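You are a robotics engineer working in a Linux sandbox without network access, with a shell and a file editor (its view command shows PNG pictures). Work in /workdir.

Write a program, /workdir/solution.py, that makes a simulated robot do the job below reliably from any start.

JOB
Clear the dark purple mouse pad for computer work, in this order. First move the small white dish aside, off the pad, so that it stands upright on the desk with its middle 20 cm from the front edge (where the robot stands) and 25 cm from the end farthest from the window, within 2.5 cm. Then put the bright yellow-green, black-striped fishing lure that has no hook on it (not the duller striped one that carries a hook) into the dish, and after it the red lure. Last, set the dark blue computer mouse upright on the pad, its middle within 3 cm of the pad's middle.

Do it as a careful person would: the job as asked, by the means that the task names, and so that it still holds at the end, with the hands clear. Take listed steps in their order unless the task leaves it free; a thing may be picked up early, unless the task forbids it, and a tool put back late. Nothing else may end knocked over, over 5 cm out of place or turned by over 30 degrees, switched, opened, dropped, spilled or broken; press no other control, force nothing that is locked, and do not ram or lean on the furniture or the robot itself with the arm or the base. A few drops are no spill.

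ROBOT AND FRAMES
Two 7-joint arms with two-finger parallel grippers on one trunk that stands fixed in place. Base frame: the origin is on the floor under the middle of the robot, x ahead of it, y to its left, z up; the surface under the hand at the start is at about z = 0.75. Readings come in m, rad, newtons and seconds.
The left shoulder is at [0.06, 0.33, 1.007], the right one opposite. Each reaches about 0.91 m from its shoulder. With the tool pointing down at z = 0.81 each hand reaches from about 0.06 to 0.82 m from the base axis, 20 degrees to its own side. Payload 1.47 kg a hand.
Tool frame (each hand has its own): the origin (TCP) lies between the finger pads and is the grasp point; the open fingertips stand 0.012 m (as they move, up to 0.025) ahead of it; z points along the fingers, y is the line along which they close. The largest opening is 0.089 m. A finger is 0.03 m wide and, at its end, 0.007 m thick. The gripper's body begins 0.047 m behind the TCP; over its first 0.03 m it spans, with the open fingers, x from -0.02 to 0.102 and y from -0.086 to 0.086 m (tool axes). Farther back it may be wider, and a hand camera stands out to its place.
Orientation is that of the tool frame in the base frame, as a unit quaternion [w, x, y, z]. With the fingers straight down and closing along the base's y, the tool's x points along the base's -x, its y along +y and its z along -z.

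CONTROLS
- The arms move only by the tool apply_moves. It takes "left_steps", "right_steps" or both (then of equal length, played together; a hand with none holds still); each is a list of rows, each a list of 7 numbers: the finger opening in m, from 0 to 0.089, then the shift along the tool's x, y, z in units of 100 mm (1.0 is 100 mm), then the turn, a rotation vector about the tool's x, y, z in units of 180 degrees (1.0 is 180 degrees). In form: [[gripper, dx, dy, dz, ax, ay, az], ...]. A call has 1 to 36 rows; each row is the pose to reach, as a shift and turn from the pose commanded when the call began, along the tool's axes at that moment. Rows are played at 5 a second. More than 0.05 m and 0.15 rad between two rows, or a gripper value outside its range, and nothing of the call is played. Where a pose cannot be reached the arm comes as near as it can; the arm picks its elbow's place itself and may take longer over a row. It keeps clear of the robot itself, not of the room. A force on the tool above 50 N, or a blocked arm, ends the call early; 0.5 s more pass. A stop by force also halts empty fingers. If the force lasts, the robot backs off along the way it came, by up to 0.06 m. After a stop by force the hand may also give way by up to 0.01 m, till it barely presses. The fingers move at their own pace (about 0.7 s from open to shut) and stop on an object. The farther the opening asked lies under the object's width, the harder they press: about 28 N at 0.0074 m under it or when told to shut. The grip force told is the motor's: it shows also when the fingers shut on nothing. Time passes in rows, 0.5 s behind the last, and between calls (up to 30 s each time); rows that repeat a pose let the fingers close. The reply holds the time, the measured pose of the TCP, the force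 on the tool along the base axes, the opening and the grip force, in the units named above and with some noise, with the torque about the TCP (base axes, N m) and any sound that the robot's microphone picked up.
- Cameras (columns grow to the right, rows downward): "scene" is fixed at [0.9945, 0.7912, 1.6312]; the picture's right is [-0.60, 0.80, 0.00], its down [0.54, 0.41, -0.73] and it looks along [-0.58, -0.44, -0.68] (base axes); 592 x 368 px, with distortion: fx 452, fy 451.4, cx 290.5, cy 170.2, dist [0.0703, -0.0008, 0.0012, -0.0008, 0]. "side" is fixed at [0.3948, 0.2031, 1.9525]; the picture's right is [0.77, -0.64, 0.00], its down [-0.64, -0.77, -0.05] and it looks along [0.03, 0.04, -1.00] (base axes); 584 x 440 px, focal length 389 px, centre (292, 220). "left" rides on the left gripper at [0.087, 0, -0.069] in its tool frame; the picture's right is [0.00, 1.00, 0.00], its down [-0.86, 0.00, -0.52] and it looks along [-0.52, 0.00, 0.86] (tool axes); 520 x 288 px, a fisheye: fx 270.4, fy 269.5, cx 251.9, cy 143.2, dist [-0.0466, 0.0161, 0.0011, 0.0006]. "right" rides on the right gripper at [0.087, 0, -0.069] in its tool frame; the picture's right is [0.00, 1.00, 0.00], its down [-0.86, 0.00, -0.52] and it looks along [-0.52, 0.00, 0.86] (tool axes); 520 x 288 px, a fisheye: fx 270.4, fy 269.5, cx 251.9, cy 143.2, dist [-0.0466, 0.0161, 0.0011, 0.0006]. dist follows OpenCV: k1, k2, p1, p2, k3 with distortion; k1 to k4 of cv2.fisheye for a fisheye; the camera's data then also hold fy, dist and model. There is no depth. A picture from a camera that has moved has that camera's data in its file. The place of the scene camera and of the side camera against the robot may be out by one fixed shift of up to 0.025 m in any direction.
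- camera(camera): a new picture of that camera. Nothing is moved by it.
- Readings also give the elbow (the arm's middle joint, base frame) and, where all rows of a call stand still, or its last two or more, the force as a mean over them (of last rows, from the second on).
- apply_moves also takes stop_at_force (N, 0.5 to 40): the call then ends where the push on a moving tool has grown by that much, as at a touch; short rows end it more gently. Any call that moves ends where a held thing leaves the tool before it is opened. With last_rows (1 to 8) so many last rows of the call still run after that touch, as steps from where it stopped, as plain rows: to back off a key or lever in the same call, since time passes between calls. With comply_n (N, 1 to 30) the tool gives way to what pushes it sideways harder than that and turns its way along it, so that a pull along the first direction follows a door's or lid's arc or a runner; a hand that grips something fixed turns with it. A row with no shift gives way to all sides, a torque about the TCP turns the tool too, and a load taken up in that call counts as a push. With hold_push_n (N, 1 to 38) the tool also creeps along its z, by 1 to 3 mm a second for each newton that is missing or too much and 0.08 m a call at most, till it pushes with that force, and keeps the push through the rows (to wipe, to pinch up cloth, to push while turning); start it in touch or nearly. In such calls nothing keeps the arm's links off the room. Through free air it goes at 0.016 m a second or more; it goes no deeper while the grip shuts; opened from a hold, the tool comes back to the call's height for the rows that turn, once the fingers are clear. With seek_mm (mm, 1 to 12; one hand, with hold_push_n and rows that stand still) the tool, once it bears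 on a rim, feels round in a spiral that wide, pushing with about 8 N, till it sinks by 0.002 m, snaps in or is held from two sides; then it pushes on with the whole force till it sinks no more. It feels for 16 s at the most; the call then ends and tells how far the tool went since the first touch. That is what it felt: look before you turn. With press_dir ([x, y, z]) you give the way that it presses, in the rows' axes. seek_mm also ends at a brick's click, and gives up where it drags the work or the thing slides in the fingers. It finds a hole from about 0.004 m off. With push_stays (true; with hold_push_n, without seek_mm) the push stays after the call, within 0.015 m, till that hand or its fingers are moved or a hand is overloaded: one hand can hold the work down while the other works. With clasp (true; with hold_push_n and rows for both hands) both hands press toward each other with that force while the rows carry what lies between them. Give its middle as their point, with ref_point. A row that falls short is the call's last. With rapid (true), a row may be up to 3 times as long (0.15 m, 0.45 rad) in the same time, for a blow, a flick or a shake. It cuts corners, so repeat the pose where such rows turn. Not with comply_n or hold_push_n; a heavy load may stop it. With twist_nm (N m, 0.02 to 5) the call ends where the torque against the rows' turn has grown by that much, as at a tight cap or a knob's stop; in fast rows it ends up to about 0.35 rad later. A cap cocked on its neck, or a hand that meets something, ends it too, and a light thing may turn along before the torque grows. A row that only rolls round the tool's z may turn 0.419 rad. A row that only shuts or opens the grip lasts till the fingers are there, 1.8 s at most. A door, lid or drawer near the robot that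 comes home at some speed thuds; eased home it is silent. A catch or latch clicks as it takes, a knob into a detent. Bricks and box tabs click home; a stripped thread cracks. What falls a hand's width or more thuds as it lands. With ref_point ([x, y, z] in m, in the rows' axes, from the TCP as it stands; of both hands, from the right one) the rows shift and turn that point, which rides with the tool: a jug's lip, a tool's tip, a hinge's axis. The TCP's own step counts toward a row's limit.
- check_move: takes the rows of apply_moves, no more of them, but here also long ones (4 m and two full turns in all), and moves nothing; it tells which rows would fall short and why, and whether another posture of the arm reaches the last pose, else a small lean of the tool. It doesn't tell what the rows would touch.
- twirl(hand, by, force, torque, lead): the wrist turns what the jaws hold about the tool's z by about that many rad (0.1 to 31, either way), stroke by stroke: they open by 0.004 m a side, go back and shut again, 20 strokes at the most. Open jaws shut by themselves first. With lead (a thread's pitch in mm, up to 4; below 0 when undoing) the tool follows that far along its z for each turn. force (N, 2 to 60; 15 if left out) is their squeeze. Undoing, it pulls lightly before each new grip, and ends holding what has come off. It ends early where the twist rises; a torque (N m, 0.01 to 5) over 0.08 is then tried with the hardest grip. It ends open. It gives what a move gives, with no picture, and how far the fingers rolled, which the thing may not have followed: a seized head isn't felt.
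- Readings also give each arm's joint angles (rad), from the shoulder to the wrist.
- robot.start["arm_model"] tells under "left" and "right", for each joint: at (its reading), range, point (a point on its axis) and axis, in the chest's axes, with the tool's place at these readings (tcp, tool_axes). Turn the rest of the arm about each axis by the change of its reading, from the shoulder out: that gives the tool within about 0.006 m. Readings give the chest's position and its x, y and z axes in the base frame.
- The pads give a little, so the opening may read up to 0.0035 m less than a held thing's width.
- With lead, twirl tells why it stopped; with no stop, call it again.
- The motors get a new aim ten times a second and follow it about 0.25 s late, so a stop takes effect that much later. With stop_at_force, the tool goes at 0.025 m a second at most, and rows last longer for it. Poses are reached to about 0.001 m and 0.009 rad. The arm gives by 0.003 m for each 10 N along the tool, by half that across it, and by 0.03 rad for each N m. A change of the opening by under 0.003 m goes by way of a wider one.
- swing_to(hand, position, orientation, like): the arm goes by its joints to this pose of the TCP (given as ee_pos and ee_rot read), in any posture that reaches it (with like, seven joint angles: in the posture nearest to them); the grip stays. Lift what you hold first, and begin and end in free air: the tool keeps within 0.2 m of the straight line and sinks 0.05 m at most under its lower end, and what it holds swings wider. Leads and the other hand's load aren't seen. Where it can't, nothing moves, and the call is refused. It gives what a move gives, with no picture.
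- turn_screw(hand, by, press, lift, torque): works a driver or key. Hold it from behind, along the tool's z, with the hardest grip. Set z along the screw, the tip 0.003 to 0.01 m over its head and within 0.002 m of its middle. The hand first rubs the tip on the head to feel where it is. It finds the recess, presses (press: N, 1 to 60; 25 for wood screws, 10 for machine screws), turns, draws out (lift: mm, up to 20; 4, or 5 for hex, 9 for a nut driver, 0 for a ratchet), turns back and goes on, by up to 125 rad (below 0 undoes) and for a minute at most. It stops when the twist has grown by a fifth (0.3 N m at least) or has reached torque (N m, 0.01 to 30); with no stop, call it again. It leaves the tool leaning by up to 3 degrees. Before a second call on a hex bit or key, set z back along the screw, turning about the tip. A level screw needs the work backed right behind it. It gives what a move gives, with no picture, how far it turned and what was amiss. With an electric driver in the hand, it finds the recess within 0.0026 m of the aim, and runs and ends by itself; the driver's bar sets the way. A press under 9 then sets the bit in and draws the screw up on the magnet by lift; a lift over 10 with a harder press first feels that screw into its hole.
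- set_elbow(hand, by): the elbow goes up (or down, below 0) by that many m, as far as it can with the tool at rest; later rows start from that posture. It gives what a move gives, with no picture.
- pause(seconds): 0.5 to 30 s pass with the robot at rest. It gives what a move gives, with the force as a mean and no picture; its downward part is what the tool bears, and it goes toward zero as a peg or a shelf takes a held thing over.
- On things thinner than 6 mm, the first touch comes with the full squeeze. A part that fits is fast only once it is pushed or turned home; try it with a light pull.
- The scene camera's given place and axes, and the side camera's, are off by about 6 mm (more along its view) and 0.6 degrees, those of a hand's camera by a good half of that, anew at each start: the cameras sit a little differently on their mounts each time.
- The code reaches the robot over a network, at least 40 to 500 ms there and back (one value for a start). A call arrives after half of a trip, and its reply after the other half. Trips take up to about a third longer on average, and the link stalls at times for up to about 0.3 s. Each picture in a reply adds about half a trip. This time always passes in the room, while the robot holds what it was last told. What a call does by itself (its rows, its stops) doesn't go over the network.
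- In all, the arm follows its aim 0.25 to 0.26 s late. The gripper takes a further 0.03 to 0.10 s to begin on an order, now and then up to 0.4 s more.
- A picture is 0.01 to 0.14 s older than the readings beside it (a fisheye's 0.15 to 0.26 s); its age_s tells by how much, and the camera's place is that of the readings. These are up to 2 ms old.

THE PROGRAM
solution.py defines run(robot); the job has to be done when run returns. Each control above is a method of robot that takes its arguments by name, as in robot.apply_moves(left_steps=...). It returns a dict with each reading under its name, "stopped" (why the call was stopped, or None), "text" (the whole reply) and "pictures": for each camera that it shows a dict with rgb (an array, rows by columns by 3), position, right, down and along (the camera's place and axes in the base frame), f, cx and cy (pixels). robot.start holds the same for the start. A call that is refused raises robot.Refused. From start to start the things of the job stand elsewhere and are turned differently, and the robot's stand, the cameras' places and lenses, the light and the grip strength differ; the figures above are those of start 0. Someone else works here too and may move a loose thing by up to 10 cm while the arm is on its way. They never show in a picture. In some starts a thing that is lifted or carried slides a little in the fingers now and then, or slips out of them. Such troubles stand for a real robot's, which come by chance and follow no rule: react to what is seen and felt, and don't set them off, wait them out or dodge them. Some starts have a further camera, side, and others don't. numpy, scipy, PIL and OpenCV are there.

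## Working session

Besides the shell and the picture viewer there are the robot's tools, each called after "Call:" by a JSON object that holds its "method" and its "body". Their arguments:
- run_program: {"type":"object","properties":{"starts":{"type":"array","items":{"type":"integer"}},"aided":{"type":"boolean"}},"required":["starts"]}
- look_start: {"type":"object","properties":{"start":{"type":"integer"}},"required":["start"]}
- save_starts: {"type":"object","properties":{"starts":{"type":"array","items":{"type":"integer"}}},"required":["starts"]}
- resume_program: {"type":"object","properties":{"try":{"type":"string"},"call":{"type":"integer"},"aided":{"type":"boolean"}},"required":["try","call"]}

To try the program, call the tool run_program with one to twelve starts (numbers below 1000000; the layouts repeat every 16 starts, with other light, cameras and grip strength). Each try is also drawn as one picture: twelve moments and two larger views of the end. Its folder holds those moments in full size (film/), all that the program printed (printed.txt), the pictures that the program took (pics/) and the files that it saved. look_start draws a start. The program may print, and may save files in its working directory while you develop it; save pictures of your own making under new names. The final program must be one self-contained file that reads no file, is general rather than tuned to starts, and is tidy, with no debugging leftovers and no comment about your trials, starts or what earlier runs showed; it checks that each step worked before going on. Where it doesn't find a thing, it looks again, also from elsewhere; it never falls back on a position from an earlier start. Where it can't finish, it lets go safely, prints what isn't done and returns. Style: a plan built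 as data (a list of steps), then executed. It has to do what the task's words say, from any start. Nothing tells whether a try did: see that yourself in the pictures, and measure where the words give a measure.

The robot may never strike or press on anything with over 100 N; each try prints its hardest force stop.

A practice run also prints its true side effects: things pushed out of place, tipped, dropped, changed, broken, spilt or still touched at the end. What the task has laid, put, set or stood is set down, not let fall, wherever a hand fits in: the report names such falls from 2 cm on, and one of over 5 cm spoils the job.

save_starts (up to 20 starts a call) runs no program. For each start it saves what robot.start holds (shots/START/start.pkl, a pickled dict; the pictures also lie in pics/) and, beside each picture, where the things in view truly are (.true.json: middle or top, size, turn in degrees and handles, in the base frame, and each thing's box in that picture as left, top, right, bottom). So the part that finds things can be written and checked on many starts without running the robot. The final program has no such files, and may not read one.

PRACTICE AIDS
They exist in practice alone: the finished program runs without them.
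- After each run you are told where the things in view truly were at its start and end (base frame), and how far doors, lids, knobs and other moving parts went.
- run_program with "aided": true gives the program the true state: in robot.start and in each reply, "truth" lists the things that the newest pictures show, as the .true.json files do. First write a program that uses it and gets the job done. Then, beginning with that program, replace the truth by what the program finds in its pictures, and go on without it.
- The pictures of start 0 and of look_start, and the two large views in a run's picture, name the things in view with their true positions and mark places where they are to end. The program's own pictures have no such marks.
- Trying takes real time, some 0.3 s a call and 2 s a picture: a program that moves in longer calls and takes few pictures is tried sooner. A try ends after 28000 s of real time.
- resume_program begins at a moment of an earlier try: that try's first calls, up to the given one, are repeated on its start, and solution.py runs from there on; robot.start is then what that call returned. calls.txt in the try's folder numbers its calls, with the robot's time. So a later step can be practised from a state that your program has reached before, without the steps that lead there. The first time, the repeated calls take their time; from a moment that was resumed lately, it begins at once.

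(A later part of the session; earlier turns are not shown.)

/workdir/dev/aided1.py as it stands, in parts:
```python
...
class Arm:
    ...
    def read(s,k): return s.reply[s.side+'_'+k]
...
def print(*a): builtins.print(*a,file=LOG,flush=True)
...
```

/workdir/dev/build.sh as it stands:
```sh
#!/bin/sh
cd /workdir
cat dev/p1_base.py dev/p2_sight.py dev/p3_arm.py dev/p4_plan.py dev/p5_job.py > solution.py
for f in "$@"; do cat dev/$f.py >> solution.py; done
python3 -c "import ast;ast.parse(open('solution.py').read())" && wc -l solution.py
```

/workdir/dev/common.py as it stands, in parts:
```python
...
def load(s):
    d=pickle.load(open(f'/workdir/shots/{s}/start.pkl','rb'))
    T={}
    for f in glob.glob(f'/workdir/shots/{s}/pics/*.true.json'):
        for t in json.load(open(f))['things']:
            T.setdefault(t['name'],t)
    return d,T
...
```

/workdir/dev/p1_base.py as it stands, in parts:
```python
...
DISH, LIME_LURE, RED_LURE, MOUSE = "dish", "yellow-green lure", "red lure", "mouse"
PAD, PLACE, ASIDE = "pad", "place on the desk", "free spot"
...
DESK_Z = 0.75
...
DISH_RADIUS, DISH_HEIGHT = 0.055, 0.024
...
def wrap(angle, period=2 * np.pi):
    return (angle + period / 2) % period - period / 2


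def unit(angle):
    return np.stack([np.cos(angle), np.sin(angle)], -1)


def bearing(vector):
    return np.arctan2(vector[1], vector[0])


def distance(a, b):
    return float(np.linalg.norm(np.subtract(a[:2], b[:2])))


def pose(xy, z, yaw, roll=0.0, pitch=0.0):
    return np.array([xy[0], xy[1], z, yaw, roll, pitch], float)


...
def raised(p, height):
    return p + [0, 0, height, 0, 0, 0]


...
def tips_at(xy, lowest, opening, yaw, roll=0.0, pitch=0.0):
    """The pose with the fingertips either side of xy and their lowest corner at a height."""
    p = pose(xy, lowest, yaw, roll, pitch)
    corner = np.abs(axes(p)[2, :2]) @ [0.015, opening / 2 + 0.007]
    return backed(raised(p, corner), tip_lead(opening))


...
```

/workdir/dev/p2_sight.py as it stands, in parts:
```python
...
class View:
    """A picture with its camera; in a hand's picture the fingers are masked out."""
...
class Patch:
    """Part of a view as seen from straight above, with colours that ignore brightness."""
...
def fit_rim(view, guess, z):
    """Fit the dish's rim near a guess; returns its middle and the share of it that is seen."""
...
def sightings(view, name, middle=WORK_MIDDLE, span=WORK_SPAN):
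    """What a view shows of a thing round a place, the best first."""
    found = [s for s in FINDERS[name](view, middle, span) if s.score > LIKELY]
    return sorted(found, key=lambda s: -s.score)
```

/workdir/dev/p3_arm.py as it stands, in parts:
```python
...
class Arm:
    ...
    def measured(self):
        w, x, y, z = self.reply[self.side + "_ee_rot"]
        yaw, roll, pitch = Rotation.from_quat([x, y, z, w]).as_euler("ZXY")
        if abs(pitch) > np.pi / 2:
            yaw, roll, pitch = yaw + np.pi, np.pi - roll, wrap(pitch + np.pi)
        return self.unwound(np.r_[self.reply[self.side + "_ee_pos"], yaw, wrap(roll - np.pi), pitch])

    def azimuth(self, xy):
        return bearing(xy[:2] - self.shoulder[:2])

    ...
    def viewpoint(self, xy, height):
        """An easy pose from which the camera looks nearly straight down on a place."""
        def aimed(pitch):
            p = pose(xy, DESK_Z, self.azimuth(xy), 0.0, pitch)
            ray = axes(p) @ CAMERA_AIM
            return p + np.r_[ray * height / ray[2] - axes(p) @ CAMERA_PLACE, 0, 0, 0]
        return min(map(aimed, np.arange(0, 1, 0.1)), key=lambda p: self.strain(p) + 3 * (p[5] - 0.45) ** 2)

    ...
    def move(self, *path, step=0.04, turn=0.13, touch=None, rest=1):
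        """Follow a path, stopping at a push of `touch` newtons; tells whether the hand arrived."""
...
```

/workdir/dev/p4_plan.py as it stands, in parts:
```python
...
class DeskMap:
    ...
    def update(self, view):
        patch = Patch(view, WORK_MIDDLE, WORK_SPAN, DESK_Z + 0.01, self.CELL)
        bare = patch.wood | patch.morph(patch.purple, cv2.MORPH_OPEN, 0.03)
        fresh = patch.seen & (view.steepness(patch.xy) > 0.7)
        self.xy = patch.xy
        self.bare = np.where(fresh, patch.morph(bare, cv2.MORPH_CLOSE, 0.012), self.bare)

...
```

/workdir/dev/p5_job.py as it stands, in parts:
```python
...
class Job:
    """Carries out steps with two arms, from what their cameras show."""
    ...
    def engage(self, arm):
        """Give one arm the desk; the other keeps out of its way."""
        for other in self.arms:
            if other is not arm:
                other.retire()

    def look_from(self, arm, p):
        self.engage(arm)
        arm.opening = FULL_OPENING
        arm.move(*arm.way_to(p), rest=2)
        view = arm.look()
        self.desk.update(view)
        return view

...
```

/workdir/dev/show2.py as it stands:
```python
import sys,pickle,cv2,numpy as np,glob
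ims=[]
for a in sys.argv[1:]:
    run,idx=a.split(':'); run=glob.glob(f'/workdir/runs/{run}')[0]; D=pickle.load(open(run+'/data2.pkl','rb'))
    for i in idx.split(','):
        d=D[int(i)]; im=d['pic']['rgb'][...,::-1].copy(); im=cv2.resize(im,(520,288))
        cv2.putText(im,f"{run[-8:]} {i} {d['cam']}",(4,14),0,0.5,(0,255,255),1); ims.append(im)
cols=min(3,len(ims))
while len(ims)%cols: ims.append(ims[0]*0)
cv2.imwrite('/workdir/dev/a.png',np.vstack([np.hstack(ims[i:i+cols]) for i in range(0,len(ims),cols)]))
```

```bash
cd /workdir && grep -i -n "force\|stop" runs/013_start24/calls.txt | head -5
cat > dev/exp2.py <<'E'

LOG=open('log.txt','w')
def run(robot):
    job=Job(robot); job.engage(None); a=job.arms[1]
    rng=np.random.default_rng(int(robot.start['left_ee_pos'][0]*1e4))
    T={t['name']:t for t in robot.start['truth']}
    def tr(n):
        T.update({t['name']:t for t in a.reply['truth']}); return T[n]
    def txt(): print('TXT',a.reply['stopped'],[l for l in a.reply['text'].split('\n') if not l.startswith(('left_','right_','chest','clock','truth'))][:3],file=LOG)
    a.move(pose([0.6,-0.3],1.0,0)); txt(); a.move(pose([0.80,-0.3],1.0,0)); txt(); print(a.at,a.measured(),file=LOG); a.move(pose([0.6,-0.3],1.0,0)); txt(); print(a.at,a.measured(),file=LOG)
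    for name,tn,S in ((RED_LURE,'red lure',np.array([0.52,-0.17])),(LIME_LURE,'lime lure',np.array([0.48,0.14]))):
        if tn not in T: continue
        t=tr(tn); job.look_from(a,a.viewpoint(np.array(t['centre'][:2]),0.24)); a.opening=0.0
        for k,(pitch,press) in enumerate(product((0,0.15,0.3,-0.15),(0.0,0.001,0.002))):
            t=tr(tn); c=np.array(t['centre'][:2]); h=np.radians(t['yaw'])+np.pi
            xy=c+rng.uniform(-.004,.004,2); yaw=a.azimuth(c)
            g=tips_at(xy+unit(yaw)*np.clip(pitch*.04,-.008,.008),DESK_Z+0.012,0.0,yaw,0,pitch)
            d=unit(bearing(S-c)+rng.uniform(-.8,.8))*0.07
            try:
                a.move(raised(a.at,0.01),raised(g,0.04)); a.move(raised(g,0.012),step=0.015,rest=0); a.move(raised(g,-0.008),step=0.003,touch=3)
                dz=a.at[2]-g[2]; c1=np.array(tr(tn)['centre'][:2])
                a.move(raised(a.at,-press)); f0=a.reply['right_contact_force']
                a.move(a.at+np.r_[d,0,0,0,0],step=0.01); f1=a.reply['right_contact_force']; t=tr(tn); tilt=t['tilt']
                a.move(raised(a.at,0.03),step=0.01); t=tr(tn)
                print(tn[:4],'p %.2f pr %.0f rel %3.0f dz %4.1f squirt %2.0f F %.0f %.0f lat %.0f tilt %d miss %.0f'%(pitch,press*1e3,abs(np.degrees(wrap(bearing(d)-h,np.pi))),dz*1e3,distance(c,c1)*1e3,f0[2],f1[2],np.hypot(*f1[:2]),tilt,1e3*distance(t['centre'],c+d)),file=LOG,flush=True)
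            except Setback as e: print(tn,e,file=LOG)
        a.move(raised(a.at,0.1))
E
dev/build.sh exp2
```

```text
884 solution.py
```

Call:
{"method": "run_program", "body": {"starts": [24], "aided": true}}

```text
start 24: the program ran to its end; ended at 274 s after 155 calls; force stops 0; side effects: none; picture: runs/014_start24/film.png
truly, at the start (base frame, m): trinket dish middle [0.71, 0.105, 0.765], turned -90.0 degrees; desk front top [0.335, 0.27, 0.75], turned -90.0 degrees; lime lure middle [0.424, 0.188, 0.756], turned 158.0 degrees; red lure middle [0.594, -0.246, 0.756], turned 109.0 degrees; computer mouse middle [0.349, 0.065, 0.769], turned 153.0 degrees; mouse pad middle [0.71, 0.105, 0.751], turned -91.0 degrees; pliers middle [0.743, -0.252, 0.758], turned -82.0 degrees; tackle box catch middle [0.802, -0.24, 0.779], turned to -0.0 degrees (shut 0.0, open 30.0); scroll wheel middle [0.338, 0.044, 0.771], turned to 0.0 degrees (shut 0.0, open 360.0); scale hook middle [0.531, 0.267, 0.757], turned to -0.1 degrees (shut -100.0, open 100.0); scale ring middle [0.557, 0.266, 0.764], turned to 15.1 degrees (shut -100.0, open 100.0); load stem middle [0.568, 0.266, 0.764], slid to -0.0 (shut -0.001, open 0.006); small sinker middle [0.83, -0.265, 0.762], turned -90.0 degrees; large sinker middle [0.827, -0.312, 0.765], turned -90.0 degrees; battery lid middle [0.6, 0.265, 0.778], turned to -0.0 degrees (shut 0.0, open 120.0); tackle box lid middle [0.874, -0.24, 0.788], turned to -0.0 degrees (shut 0.0, open 115.0)
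truly, at the end (base frame, m): trinket dish middle [0.71, 0.105, 0.765], turned -90.0 degrees; desk front top [0.335, 0.27, 0.75], turned -90.0 degrees; lime lure middle [0.473, 0.166, 0.756], turned 144.0 degrees; red lure middle [0.59, -0.245, 0.756], turned 118.0 degrees; computer mouse middle [0.349, 0.065, 0.769], turned 153.0 degrees; mouse pad middle [0.71, 0.105, 0.751], turned -91.0 degrees; scroll wheel middle [0.338, 0.044, 0.771], turned to 0.0 degrees (shut 0.0, open 360.0); battery lid catch middle [0.586, 0.251, 0.778], turned to -0.0 degrees (shut 0.0, open 30.0); scale hook middle [0.531, 0.267, 0.757], turned to -0.1 degrees (shut -100.0, open 100.0); scale ring middle [0.557, 0.266, 0.764], turned to 15.1 degrees (shut -100.0, open 100.0); load stem middle [0.568, 0.266, 0.764], slid to -0.0 (shut -0.001, open 0.006); battery lid middle [0.6, 0.265, 0.778], turned to -0.0 degrees (shut 0.0, open 120.0); scale unit button middle [0.648, 0.247, 0.78], slid to -0.0 (shut 0.0, open 0.002); scale zero button middle [0.648, 0.265, 0.78], slid to -0.0 (shut 0.0, open 0.002); scale power button middle [0.649, 0.282, 0.78], slid to -0.0 (shut 0.0, open 0.002); fish scale middle [0.655, 0.265, 0.764], turned -91.0 degrees
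truly, parts that move: tackle box catch turns from 0 (shut) to 30 (open) degrees: -0 at the start, -0 to -0 on the way, -0 at the end; scroll wheel turns from 0 (shut) to 360 (open) degrees: 0 at the start, 0 to 0 on the way, 0 at the end; scale hook turns from -100 (shut) to 100 (open) degrees: -0.1 at the start, -0.1 to -0.1 on the way, -0.1 at the end; scale ring turns from -100 (shut) to 100 (open) degrees: 15.1 at the start, 15.1 to 15.1 on the way, 15.1 at the end; load stem slides from -1 (shut) to 6 (open) mm: -0 at the start, -0 to -0 on the way, -0 at the end; battery lid turns from 0 (shut) to 120 (open) degrees: -0 at the start, -0 to -0 on the way, -0 at the end; tackle box lid turns from 0 (shut) to 115 (open) degrees: -0 at the start, -0 to -0 on the way, -0 at the end; scale power button slides from 0 (shut) to 2 (open) mm: -0 at the start, -0 to -0 on the way, -0 at the end
```

```bash
cd /workdir && cat $(ls -d runs/*/ | tail -1)log.txt | cut -c1-420
```

```text
TXT None ["right joints allow a turn about the tool's z of: [2.967, -3.142]"]
TXT None ['right hand out of reach, approached as far as the arm can: row 5 (row 5: the arm is stretched; short by 0.024 m and 0.0 rad)', "right joints allow a turn about the tool's z of: [2.967, -3.142]"]
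[ 7.40700000e-01 -3.01300000e-01  9.97400000e-01 -1.99998133e-03
  5.99994000e-06  5.99997600e-03] [ 7.40700000e-01 -3.01300000e-01  9.97400000e-01 -1.99998133e-03
  5.99994000e-06  5.99997600e-03]
TXT None ["right joints allow a turn about the tool's z of: [2.967, -3.142]"]
[ 0.6 -0.3  1.   0.   0.   0. ] [ 6.00600000e-01 -2.97500000e-01  1.00290000e+00 -1.99998133e-03
  5.99994000e-06  5.99997600e-03]
red  p 0.00 pr 0 rel  10 dz -0.9 squirt  0 F 0 0 lat 1 tilt 0 miss 70
red  p 0.00 pr 1 rel  54 dz -0.9 squirt  0 F 2 1 lat 1 tilt 0 miss 69
red  p 0.00 pr 2 rel  69 dz -0.9 squirt  0 F 3 -0 lat 0 tilt 0 miss 69
red  p 0.15 pr 0 rel   9 dz -0.9 squirt  1 F -0 -1 lat 1 tilt 0 miss 70
red  p 0.15 pr 1 rel  14 dz -1.8 squirt  1 F 2 0 lat 1 tilt 0 miss 70
red  p 0.15 pr 2 rel   6 dz -1.3 squirt  0 F 4 -0 lat 1 tilt 0 miss 69
red  p 0.30 pr 0 rel   2 dz -2.8 squirt  1 F 1 -1 lat 1 tilt 0 miss 70
red  p 0.30 pr 1 rel  65 dz -1.8 squirt  1 F -0 -1 lat 0 tilt 0 miss 71
red  p 0.30 pr 2 rel  12 dz -0.9 squirt  0 F 4 -0 lat 0 tilt 0 miss 70
red  p -0.15 pr 0 rel  14 dz -2.8 squirt  0 F 1 -1 lat 0 tilt 0 miss 70
red  p -0.15 pr 1 rel   9 dz -2.3 squirt  1 F 3 -0 lat 1 tilt 0 miss 70
red  p -0.15 pr 2 rel  26 dz -1.8 squirt  1 F 2 1 lat 1 tilt 0 miss 66
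lime p 0.00 pr 0 rel   2 dz  0.1 squirt  0 F -0 -1 lat 0 tilt 1 miss 64
lime p 0.00 pr 1 rel  29 dz  0.6 squirt  0 F 2 -0 lat 0 tilt 1 miss 48
lime p 0.00 pr 2 rel  35 dz  0.6 squirt  0 F 2 0 lat 1 tilt 1 miss 69
lime p 0.15 pr 0 rel  27 dz  0.1 squirt  0 F -0 -0 lat 1 tilt 1 miss 68
lime p 0.15 pr 1 rel  34 dz -0.9 squirt  0 F 3 -1 lat 1 tilt 1 miss 69
lime p 0.15 pr 2 rel  50 dz -0.4 squirt  0 F 2 0 lat 1 tilt 1 miss 69
lime p 0.30 pr 0 rel  33 dz -1.3 squirt  0 F 0 0 lat 1 tilt 1 miss 70
lime p 0.30 pr 1 rel  14 dz -0.9 squirt  1 F 2 0 lat 0 tilt 1 miss 58
lime p 0.30 pr 2 rel   4 dz -0.4 squirt  1 F 3 1 lat 0 tilt 1 miss 63
lime p -0.15 pr 0 rel  16 dz -1.3 squirt  0 F 1 -1 lat 1 tilt 1 miss 67
lime p -0.15 pr 1 rel  87 dz -1.3 squirt  0 F 2 1 lat 0 tilt 23 miss 59
lime p -0.15 pr 2 rel  35 dz  0.1 squirt  0 F 4 -0 lat 0 tilt 1 miss 64
```

```bash
cd /workdir
cat > dev/lib2.py <<'E'
import sys,pickle,glob
exec(''.join(open(f'/workdir/dev/{p}.py').read() for p in ('p1_base','p2_sight','p3_arm','p4_plan','p5_job')))
TN={DISH:"trinket dish",LIME_LURE:"lime lure",RED_LURE:"red lure",MOUSE:"computer mouse",PAD:"mouse pad"}
def data2(pat):
    for f in sorted(glob.glob(f'/workdir/runs/{pat}/data2.pkl')): yield f.split('/')[-2],pickle.load(open(f,'rb'))
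def mk(d): return View(d['pic'],d['at'],d['width'])
E
python3 - <<'E'
exec(open('/workdir/dev/lib2.py').read())
for run,D in data2('01[12]*'):
    for i,d in enumerate(D):
        if abs(d['at'][4])>0.5:
            c=np.array(d['known']['trinket dish']['centre'][:2]); v=mk(d)
            z=DESK_Z+DISH_HEIGHT+0.0015
            p=Patch(v,c,0.06,z); disc=(np.linalg.norm(p.xy-c,axis=-1)<0.045)&p.seen
            wh=(p.light>55)&(abs(p.red)<.22)&(abs(p.yellow)<.3)
            print(run,i,d['at'][3:5].round(2),[(round(s.score,2),round(1e3*distance(s.xy,c))) for s in sightings(v,DISH,c,.19)],fit_rim(v,c,z)[1].__round__(2),'white %.2f'%wh[disc].mean(),np.percentile(p.light[disc],[10,50]).round())
E
python3 dev/show2.py '012_start27:6,9' '012_start29:10'
```

```text
011_start23 6 [-0.26  0.87] [(np.float64(1.31), 4)] 0.76 white 1.00 [ 87. 106.]
011_start23 9 [ 1.57 -0.87] [(np.float64(1.29), 4), (np.float64(1.27), 4)] 0.74 white 0.90 [55. 84.]
011_start23 10 [ 1.32 -0.87] [] 0.17 white 0.53 [30. 66.]
012_start24 6 [-0.26  0.87] [(np.float64(1.23), 11)] 0.68 white 1.00 [ 91. 112.]
012_start24 7 [-0.    0.88] [] 0.0 white 0.52 [28. 60.]
012_start24 21 [-0.53  0.87] [(np.float64(1.2), 4), (np.float64(1.19), 4)] 0.65 white 0.65 [24. 84.]
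012_start24 22 [-0.79  0.87] [(np.float64(0.97), 127)] 0.25 white 0.05 [55. 67.]
012_start25 6 [-0.26  0.87] [(np.float64(1.19), 13)] 0.64 white 1.00 [ 86. 119.]
012_start25 7 [0.   0.87] [] 0.0 white 0.02 [54. 61.]
012_start26 6 [-0.26  0.88] [(np.float64(1.38), 8)] 0.83 white 1.00 [ 87. 108.]
012_start26 7 [0.01 0.87] [] 0.0 white 0.16 [59. 68.]
012_start27 6 [-0.26  0.88] [(np.float64(0.98), 14)] 0.43 white 1.00 [ 97. 145.]
012_start27 9 [ 1.57 -0.87] [(np.float64(1.24), 4), (np.float64(1.19), 4)] 0.64 white 1.00 [67. 99.]
012_start27 10 [ 1.04 -0.87] [] 0.0 white 0.53 [50. 86.]
012_start28 6 [ 1.57 -0.87] [(np.float64(1.38), 3), (np.float64(1.38), 3)] 0.83 white 1.00 [ 69. 108.]
012_start28 7 [ 1.04 -0.87] [] 0.0 white 0.51 [46. 77.]
012_start29 6 [-0.26  0.87] [(np.float64(1.36), 7)] 0.81 white 1.00 [78. 94.]
012_start29 10 [ 1.05 -0.87] [(np.float64(1.02), 6), (np.float64(0.95), 7)] 0.47 white 0.96 [62. 96.]
012_start29 13 [ 1.31 -0.87] [(np.float64(1.16), 6), (np.float64(0.98), 6)] 0.43 white 0.92 [57. 90.]
012_start29 14 [ 1.31 -0.87] [] 0.0 white 0.48 [34. 53.]
012_start30 6 [-0.26  0.87] [(np.float64(1.36), 10)] 0.81 white 1.00 [ 98. 121.]
012_start30 7 [-0.26  0.87] [] 0.0 white 0.19 [56. 68.]
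012_start31 6 [-0.26  0.87] [(np.float64(1.3), 9)] 0.75 white 1.00 [ 87. 106.]
012_start31 7 [0.   0.87] [] 0.0 white 0.19 [54. 62.]
```

View /workdir/dev/a.png

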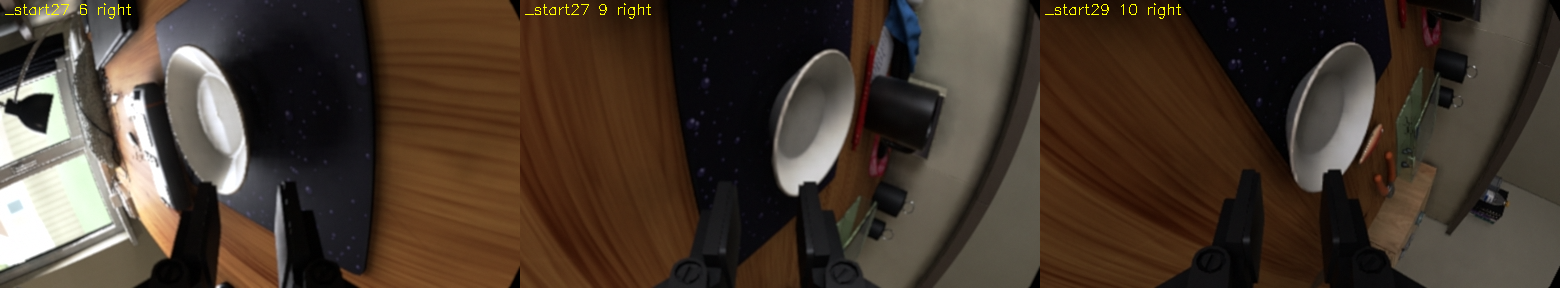

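```bash
cd /workdir && cat dev/build.sh && cat dev/p1_base.py dev/p2_sight.py
```

```text
#!/bin/sh
cd /workdir
cat dev/p1_base.py dev/p2_sight.py dev/p3_arm.py dev/p4_plan.py dev/p5_job.py > solution.py
for f in "$@"; do cat dev/$f.py >> solution.py; done
python3 -c "import ast;ast.parse(open('solution.py').read())" && wc -l solution.py
"""Clear the mouse pad: dish aside, both lures into the dish, the mouse onto the pad.

Lengths are in metres and angles in radians, in the robot's base frame.  A hand pose is the
array (x, y, z, yaw, roll, pitch): yaw is the heading of the hand's camera side, roll leans
the fingers along their closing line, and pitch leans them toward the camera side.
"""
from collections import namedtuple
from itertools import product

import cv2
import numpy as np
from scipy import ndimage
from scipy.spatial.transform import Rotation

DISH, LIME_LURE, RED_LURE, MOUSE = "dish", "yellow-green lure", "red lure", "mouse"
PAD, PLACE, ASIDE = "pad", "place on the desk", "free spot"

# A step is done once the thing is seen within `aim` of its goal, and stays so within `limit`.
Step = namedtuple("Step", "thing goal aim limit")
PLAN = [
    Step(DISH, PLACE, aim=0.011, limit=0.020),
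    Step(LIME_LURE, DISH, aim=0.036, limit=0.042),
    Step(RED_LURE, DISH, aim=0.036, limit=0.042),
    Step(MOUSE, PAD, aim=0.016, limit=0.024),
]
MOST_ATTEMPTS = 16

# The jaws come on at `opening`, read within `held` on the thing, and let go by `slack`.
Thing = namedtuple("Thing", "length width opening held slack")
THINGS = {
    DISH: Thing(0.110, 0.110, opening=0.026, held=(0.005, 0.020), slack=0.009),
    LIME_LURE: Thing(0.090, 0.024, opening=0.044, held=(0.008, 0.036), slack=0.008),
    RED_LURE: Thing(0.065, 0.031, opening=0.050, held=(0.008, 0.042), slack=0.008),
    MOUSE: Thing(0.087, 0.063, opening=0.089, held=(0.052, 0.075), slack=0.022),
}
LURES = (LIME_LURE, RED_LURE)

DESK_Z = 0.75
FROM_FRONT, FROM_END = 0.20, 0.25
DISH_RADIUS, DISH_HEIGHT = 0.055, 0.024
PAD_SIDES, PAD_HEIGHT = (0.19, 0.23), 0.003
WORK_MIDDLE, WORK_SPAN = np.array([0.52, 0.05]), np.array([0.40, 0.62])
FULL_OPENING = 0.089


class Setback(Exception):
    """An action did not work out, and the step has to begin anew."""


# ---------------------------------------------------------------- geometry

def wrap(angle, period=2 * np.pi):
    return (angle + period / 2) % period - period / 2


def unit(angle):
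    return np.stack([np.cos(angle), np.sin(angle)], -1)


def bearing(vector):
    return np.arctan2(vector[1], vector[0])


def distance(a, b):
    return float(np.linalg.norm(np.subtract(a[:2], b[:2])))


def pose(xy, z, yaw, roll=0.0, pitch=0.0):
    return np.array([xy[0], xy[1], z, yaw, roll, pitch], float)


def axes(p):
    """The tool's axes at a pose, as the columns of a matrix."""
    return Rotation.from_euler("ZXY", [p[3], np.pi + p[4], p[5]]).as_matrix()


def raised(p, height):
    return p + [0, 0, height, 0, 0, 0]


def backed(p, length):
    """The pose drawn back along the fingers."""
    return p - np.r_[axes(p)[:, 2] * length, 0, 0, 0]


def tip_lead(opening):
    """How far the fingertips stand ahead of the TCP: they swing forward as they shut."""
    return np.sqrt(0.055 ** 2 - (opening / 2 - 0.009) ** 2) - 0.030


def tips_at(xy, lowest, opening, yaw, roll=0.0, pitch=0.0):
    """The pose with the fingertips either side of xy and their lowest corner at a height."""
    p = pose(xy, lowest, yaw, roll, pitch)
    corner = np.abs(axes(p)[2, :2]) @ [0.015, opening / 2 + 0.007]
    return backed(raised(p, corner), tip_lead(opening))


def finger_parts(opening):
    """The corners of each finger and of each knuckle, in the tool's frame."""
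    finger = [(0.016, 0.009, tip_lead(opening) + 0.001), (0.016, 0.018, -0.010)]
    knuckle = [(0.018, 0.022, -0.008), (0.020, 0.045, -0.045)]
    return np.array([[(x, side * (opening / 2 + y), z)
                      for half, thick, z in part for x in (-half, half) for y in (0, thick)]
                     for side, part in product((-1, 1), (finger, knuckle))])


# ---------------------------------------------------------------- seeing

Sighting = namedtuple("Sighting", "xy heading score")
Shape = namedtuple("Shape", "xy heading length width")
LIKELY, SURE = 0.6, 1.0


class View:
    """A picture with its camera; in a hand's picture the fingers are masked out."""

    def __init__(self, picture, hand=None, opening=FULL_OPENING):
        self.picture = picture
        self.clear = np.ones(picture["rgb"].shape[:2], np.uint8)
        if hand is None:
            return
        for corners in finger_parts(opening):
            outline = cv2.convexHull(np.int32(self.pixels(hand[:3] + corners @ axes(hand).T)))
            cv2.fillConvexPoly(self.clear, outline, 0)
        self.clear = cv2.erode(self.clear, np.ones((11, 11), np.uint8))

    def pixels(self, points):
        cam = self.picture
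        rays = np.asarray(points, float) - cam["position"]
        x, y, z = rays @ cam["right"], rays @ cam["down"], rays @ cam["along"]
        r = np.maximum(np.hypot(x, y), 1e-9)
        k = cam.get("dist", np.zeros(4))
        if cam.get("model") == "fisheye":
            t = np.arctan2(r, z)
            gain = t * np.polyval([k[3], k[2], k[1], k[0], 1], t * t) / r
        else:
            z = np.maximum(z, 1e-3)
            gain = np.polyval([k[1], k[0], 1], np.minimum((r / z) ** 2, 2)) / z
        return np.stack([cam["cx"] + cam["f"] * gain * x,
                         cam["cy"] + cam.get("fy", cam["f"]) * gain * y], -1)

    def sample(self, xy, z):
        """The colours at a 2-d array of places on a level, and which of them are in view."""
        uv = self.pixels(np.dstack([xy, np.full(xy.shape[:2], z)])).astype(np.float32)
        rgb = cv2.remap(self.picture["rgb"], uv, None, cv2.INTER_LINEAR, None, cv2.BORDER_REPLICATE)
        return rgb.astype(np.float32), cv2.remap(self.clear, uv, None, cv2.INTER_NEAREST) > 0

    def steepness(self, xy):
        """The sine of the angle under which the camera looks down on a place."""
        eye = self.picture["position"]
        height = eye[2] - DESK_Z
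        return height / np.hypot(height, np.linalg.norm(xy - eye[:2], axis=-1))


class Patch:
    """Part of a view as seen from straight above, with colours that ignore brightness."""

    def __init__(self, view, middle, span, z, cell=None):
        span = np.broadcast_to(span, 2)
        self.cell = cell or (0.001 if span.max() < 0.2 else 0.002)
        xs, ys = (np.arange(m - s, m + s, self.cell) for m, s in zip(middle, span))
        self.xy = np.dstack(np.meshgrid(xs, ys))
        rgb, self.seen = view.sample(self.xy, z)
        red, green, blue = cv2.split(cv2.GaussianBlur(rgb, (0, 0), 0.9) + 4)
        self.light = green
        self.red = np.log(red / green)
        self.yellow = np.log(green / blue)
        self.wood = (self.red > 0.17) & (self.red < 0.85) & (self.yellow > 0.3) & (self.yellow < 1.0)
        self.purple = (self.yellow < -0.12) & (self.red > -0.1) & (self.red < 0.4)
        self.vivid = self.yellow - 1.2 * np.maximum(self.red, -0.1)
        self.paint = {LIME_LURE: (self.vivid > 0.5) & (self.light > 22),
                      RED_LURE: (self.red - self.yellow > 0.45) & (self.red > 0.55)}

    def morph(self, mask, operation, size):
        n = int(size / self.cell) | 1
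        disc = cv2.getStructuringElement(cv2.MORPH_ELLIPSE, (n, n))
        return cv2.morphologyEx(mask.astype(np.uint8), operation, disc) > 0

    def blobs(self, mask, bridge, least_area):
        """The connected parts of a mask, once gaps up to `bridge` wide are closed."""
        labels, _ = ndimage.label(self.morph(mask & self.seen, cv2.MORPH_CLOSE, bridge))
        areas = np.bincount(labels.ravel()) * self.cell ** 2
        return [labels == i for i in np.flatnonzero(areas > least_area) if i]

    def hull(self, mask):
        filled = np.zeros(mask.shape, np.uint8)
        cv2.fillConvexPoly(filled, cv2.convexHull(cv2.findNonZero(mask.astype(np.uint8))), 1)
        return filled > 0

    def shape(self, mask):
        """A blob's centroid, long axis and size; the heading points to its thicker end."""
        points = self.xy[mask]
        middle = points.mean(0)
        frame = np.linalg.eigh(np.cov(points.T))[1][:, ::-1]
        low, high = np.percentile((points - middle) @ frame, [0.5, 99.5], axis=0)
        taper = -(low[0] + high[0]) / 2
        return Shape(middle, bearing(frame[:, 0] * np.copysign(1, taper)), *(high - low))

    def fringe(self, mask, width):
        return self.morph(mask, cv2.MORPH_DILATE, 2 * width) & ~mask

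    def whole(self, mask):
        """Whether a blob lies in full view, not cut off by a finger or a border."""
        inner = mask[2:-2, 2:-2].sum() == mask.sum()
        return inner and self.seen[self.fringe(mask, 0.002)].mean() > 0.93


def find_lime_lure(view, middle, span):
    """Lure-sized yellow-green blobs; the score tells the bright lure from the dull one."""
    patch = Patch(view, middle, span, DESK_Z + 0.008)
    for blob in patch.blobs(patch.paint[LIME_LURE], 0.009, 2e-4):
        shape = patch.shape(patch.hull(blob))
        if 0.04 < shape.length < 0.095 and 0.007 < shape.width < 0.032 and patch.whole(blob):
            vivid = np.sort(patch.vivid[blob])[-int(2e-4 / patch.cell ** 2)]
            yield Sighting(shape.xy + 0.003 * unit(shape.heading), shape.heading, vivid)


def find_red_lure(view, middle, span):
    """Lure-sized red blobs, scored by their size and by how freely they lie."""
    patch = Patch(view, middle, span, DESK_Z + 0.007)
    for blob in patch.blobs(patch.paint[RED_LURE], 0.009, 2e-4):
        body = patch.hull(blob)
        shape = patch.shape(body)
        if 0.035 < shape.length < 0.075 and 0.009 < shape.width < 0.032 and patch.whole(blob):
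            around = patch.fringe(body, 0.015)
            free = (patch.wood | patch.purple | (patch.light > 70))[around].mean()
            score = 0.4 + free - 12 * abs(shape.length - 0.053) - 25 * abs(shape.width - 0.018)
            yield Sighting(shape.xy, shape.heading, score + min(0.0, 3 * patch.yellow[blob].mean()))


def find_in_dish(view, lure, middle):
    """A lure in the dish, known by its colour alone, since it may be tilted or half hidden."""
    patch = Patch(view, middle, 0.10, DESK_Z + 0.016)
    for blob in sorted(patch.blobs(patch.paint[lure], 0.012, 1.5e-4), key=np.sum, reverse=True):
        shape = patch.shape(patch.hull(blob))
        if distance(shape.xy, middle) < DISH_RADIUS:
            yield Sighting(shape.xy, shape.heading, SURE)


def find_mouse(view, middle, span):
    """Mouse-sized dark blue blobs, together with their black flanks and highlights."""
    patch = Patch(view, middle, span, DESK_Z + 0.020)
    for blob in patch.blobs((patch.red < -0.15) & (patch.yellow < -0.12), 0.012, 1.2e-3):
        body = patch.hull(blob)
        around = patch.fringe(body, 0.020)
        if patch.purple[around].mean() < 0.3:
            flank = around & ~patch.wood & patch.seen
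            flank = patch.morph(body | flank, cv2.MORPH_OPEN, 0.035)
            if (flank & ~body).sum() < 0.45 * body.sum():
                body |= flank
        shape = patch.shape(body)
        if 0.06 < shape.length < 0.125 and 0.04 < shape.width < 0.09 and patch.whole(body):
            dark = np.median(patch.light[blob]) < 90
            score = 0.8 + 0.6 * dark - 8 * abs(shape.length - 0.086) - 8 * abs(shape.width - 0.062)
            yield Sighting(shape.xy, shape.heading, score)


def fit_rim(view, guess, z):
    """Fit the dish's rim near a guess; returns its middle and the share of it that is seen."""
    spokes = unit(np.linspace(0, 2 * np.pi, 72, endpoint=False))
    middle = np.array(guess, float)
    for reach in (0.012, 0.006, 0.004):
        radii = DISH_RADIUS + np.arange(-reach, reach, 0.0005)
        rgb, seen = view.sample(middle + spokes[:, None] * radii[:, None], z)
        fall = -ndimage.gaussian_filter1d(np.log(rgb[..., 2] + 10), 2.0, axis=1, order=1)
        edge = radii[fall.argmax(1)] - DISH_RADIUS
        good = seen.all(1) & (fall.max(1) > 0.02)
        if good.sum() < 20:
            return middle, 0.0
        terms = np.c_[spokes, np.ones(len(spokes))]
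        weight = good * 1.0
        for _ in range(8):
            fit = np.linalg.lstsq(terms * weight[:, None], edge * weight, rcond=None)[0]
            miss = np.abs(edge - terms @ fit)
            weight = good / np.hypot(1, (miss / 0.0012) ** 2)
        middle += fit[:2]
    return middle, (good & (miss < 0.0015)).mean() * (abs(fit[2]) < 0.004)


def find_dish(view, middle, span):
    """Colourless bright discs of the dish's size, scored by how round their rim is."""
    z = DESK_Z + DISH_HEIGHT + 0.0015
    patch = Patch(view, middle, span, z, 0.002)
    white = patch.seen & (patch.light > 55) & (np.abs(patch.red) < 0.22) & (np.abs(patch.yellow) < 0.3)
    radius = np.hypot(*np.mgrid[-36:37, -36:37]) * patch.cell / DISH_RADIUS
    wall, outside = (radius > 0.6) & (radius < 0.95), (radius > 1.05) & (radius < 1.3)
    match = cv2.filter2D(np.float32(white), -1, wall / wall.sum() - outside / outside.sum())
    on_desk = cv2.filter2D(np.float32(patch.wood | patch.purple), -1, outside / outside.sum()) > 0.3
    peaks = (match == ndimage.maximum_filter(match, 41)) & (match > 0.35) & on_desk
    for guess in [middle, *patch.xy[peaks]]:
        centre, share = fit_rim(view, guess, z)
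        if share > 0.3:
            yield Sighting(centre, 0.0, 0.55 + share)


def find_pad(view, middle, span):
    """Dark purple rectangles of the pad's size."""
    patch = Patch(view, middle, span, DESK_Z + PAD_HEIGHT, 0.002)
    for blob in patch.blobs(patch.morph(patch.purple, cv2.MORPH_OPEN, 0.008), 0.012, 0.012):
        centre, sides, angle = cv2.minAreaRect(np.float32(patch.xy[blob]))
        misfit = np.abs(np.sort(sides) - PAD_SIDES).max()
        if misfit < 0.04:
            yield Sighting(np.array(centre), np.radians(angle), 1.4 - 20 * misfit)


def find_dish_place(view, middle, span):
    """The dish's place, measured from the desk's front edge and from its right end.

    The window is on the robot's left, so the right end is the one farthest from it.
    """
    patch = Patch(view, middle, span, DESK_Z, 0.002)
    wood = patch.morph(patch.wood & (patch.yellow > 0.38) & (patch.light > 25), cv2.MORPH_OPEN, 0.02)
    for desk in patch.blobs(wood, 0.01, 0.04):
        beyond = patch.seen & ~patch.morph(desk, cv2.MORPH_DILATE, 0.004)
        front = edge_line(patch.xy, desk, beyond)
        if front is None:
            continue
        desk = desk & (patch.xy @ front[0] - front[1] < 0.33)
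        end = edge_line(patch.xy.swapaxes(0, 1), desk.T, beyond.T)
        if end is not None and abs(front[0] @ end[0]) < 0.06:
            place = np.linalg.solve([front[0], end[0]], [front[1] + FROM_FRONT, end[1] + FROM_END])
            yield Sighting(place, bearing(front[0]), 0.4 + view.steepness(place - [0.1, 0.15]))


def edge_line(xy, desk, beyond):
    """The line where the desk begins along the rows of a patch: (inward normal, offset)."""
    first = desk.argmax(1)
    rows = np.flatnonzero((first > 4) & beyond[np.arange(len(first)), first - 4])
    if len(rows) < 60:
        return None
    points = xy[rows, first[rows]]
    dx, dy, x, y = cv2.fitLine(np.float32(points * 1000), cv2.DIST_WELSCH, 3, 0.01, 0.001).ravel()
    normal = np.array([dy, -dx], float)
    normal *= np.sign(normal @ (xy[0, 1] - xy[0, 0]))
    offset = normal @ [x / 1000, y / 1000]
    return (normal, offset) if (np.abs(points @ normal - offset) < 0.004).sum() >= 60 else None


FINDERS = {
    DISH: find_dish,
    LIME_LURE: find_lime_lure,
    RED_LURE: find_red_lure,
    MOUSE: find_mouse,
    PAD: find_pad,
    PLACE: find_dish_place,
}


def sightings(view, name, middle=WORK_MIDDLE, span=WORK_SPAN):
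    """What a view shows of a thing round a place, the best first."""
    found = [s for s in FINDERS[name](view, middle, span) if s.score > LIKELY]
    return sorted(found, key=lambda s: -s.score)
```

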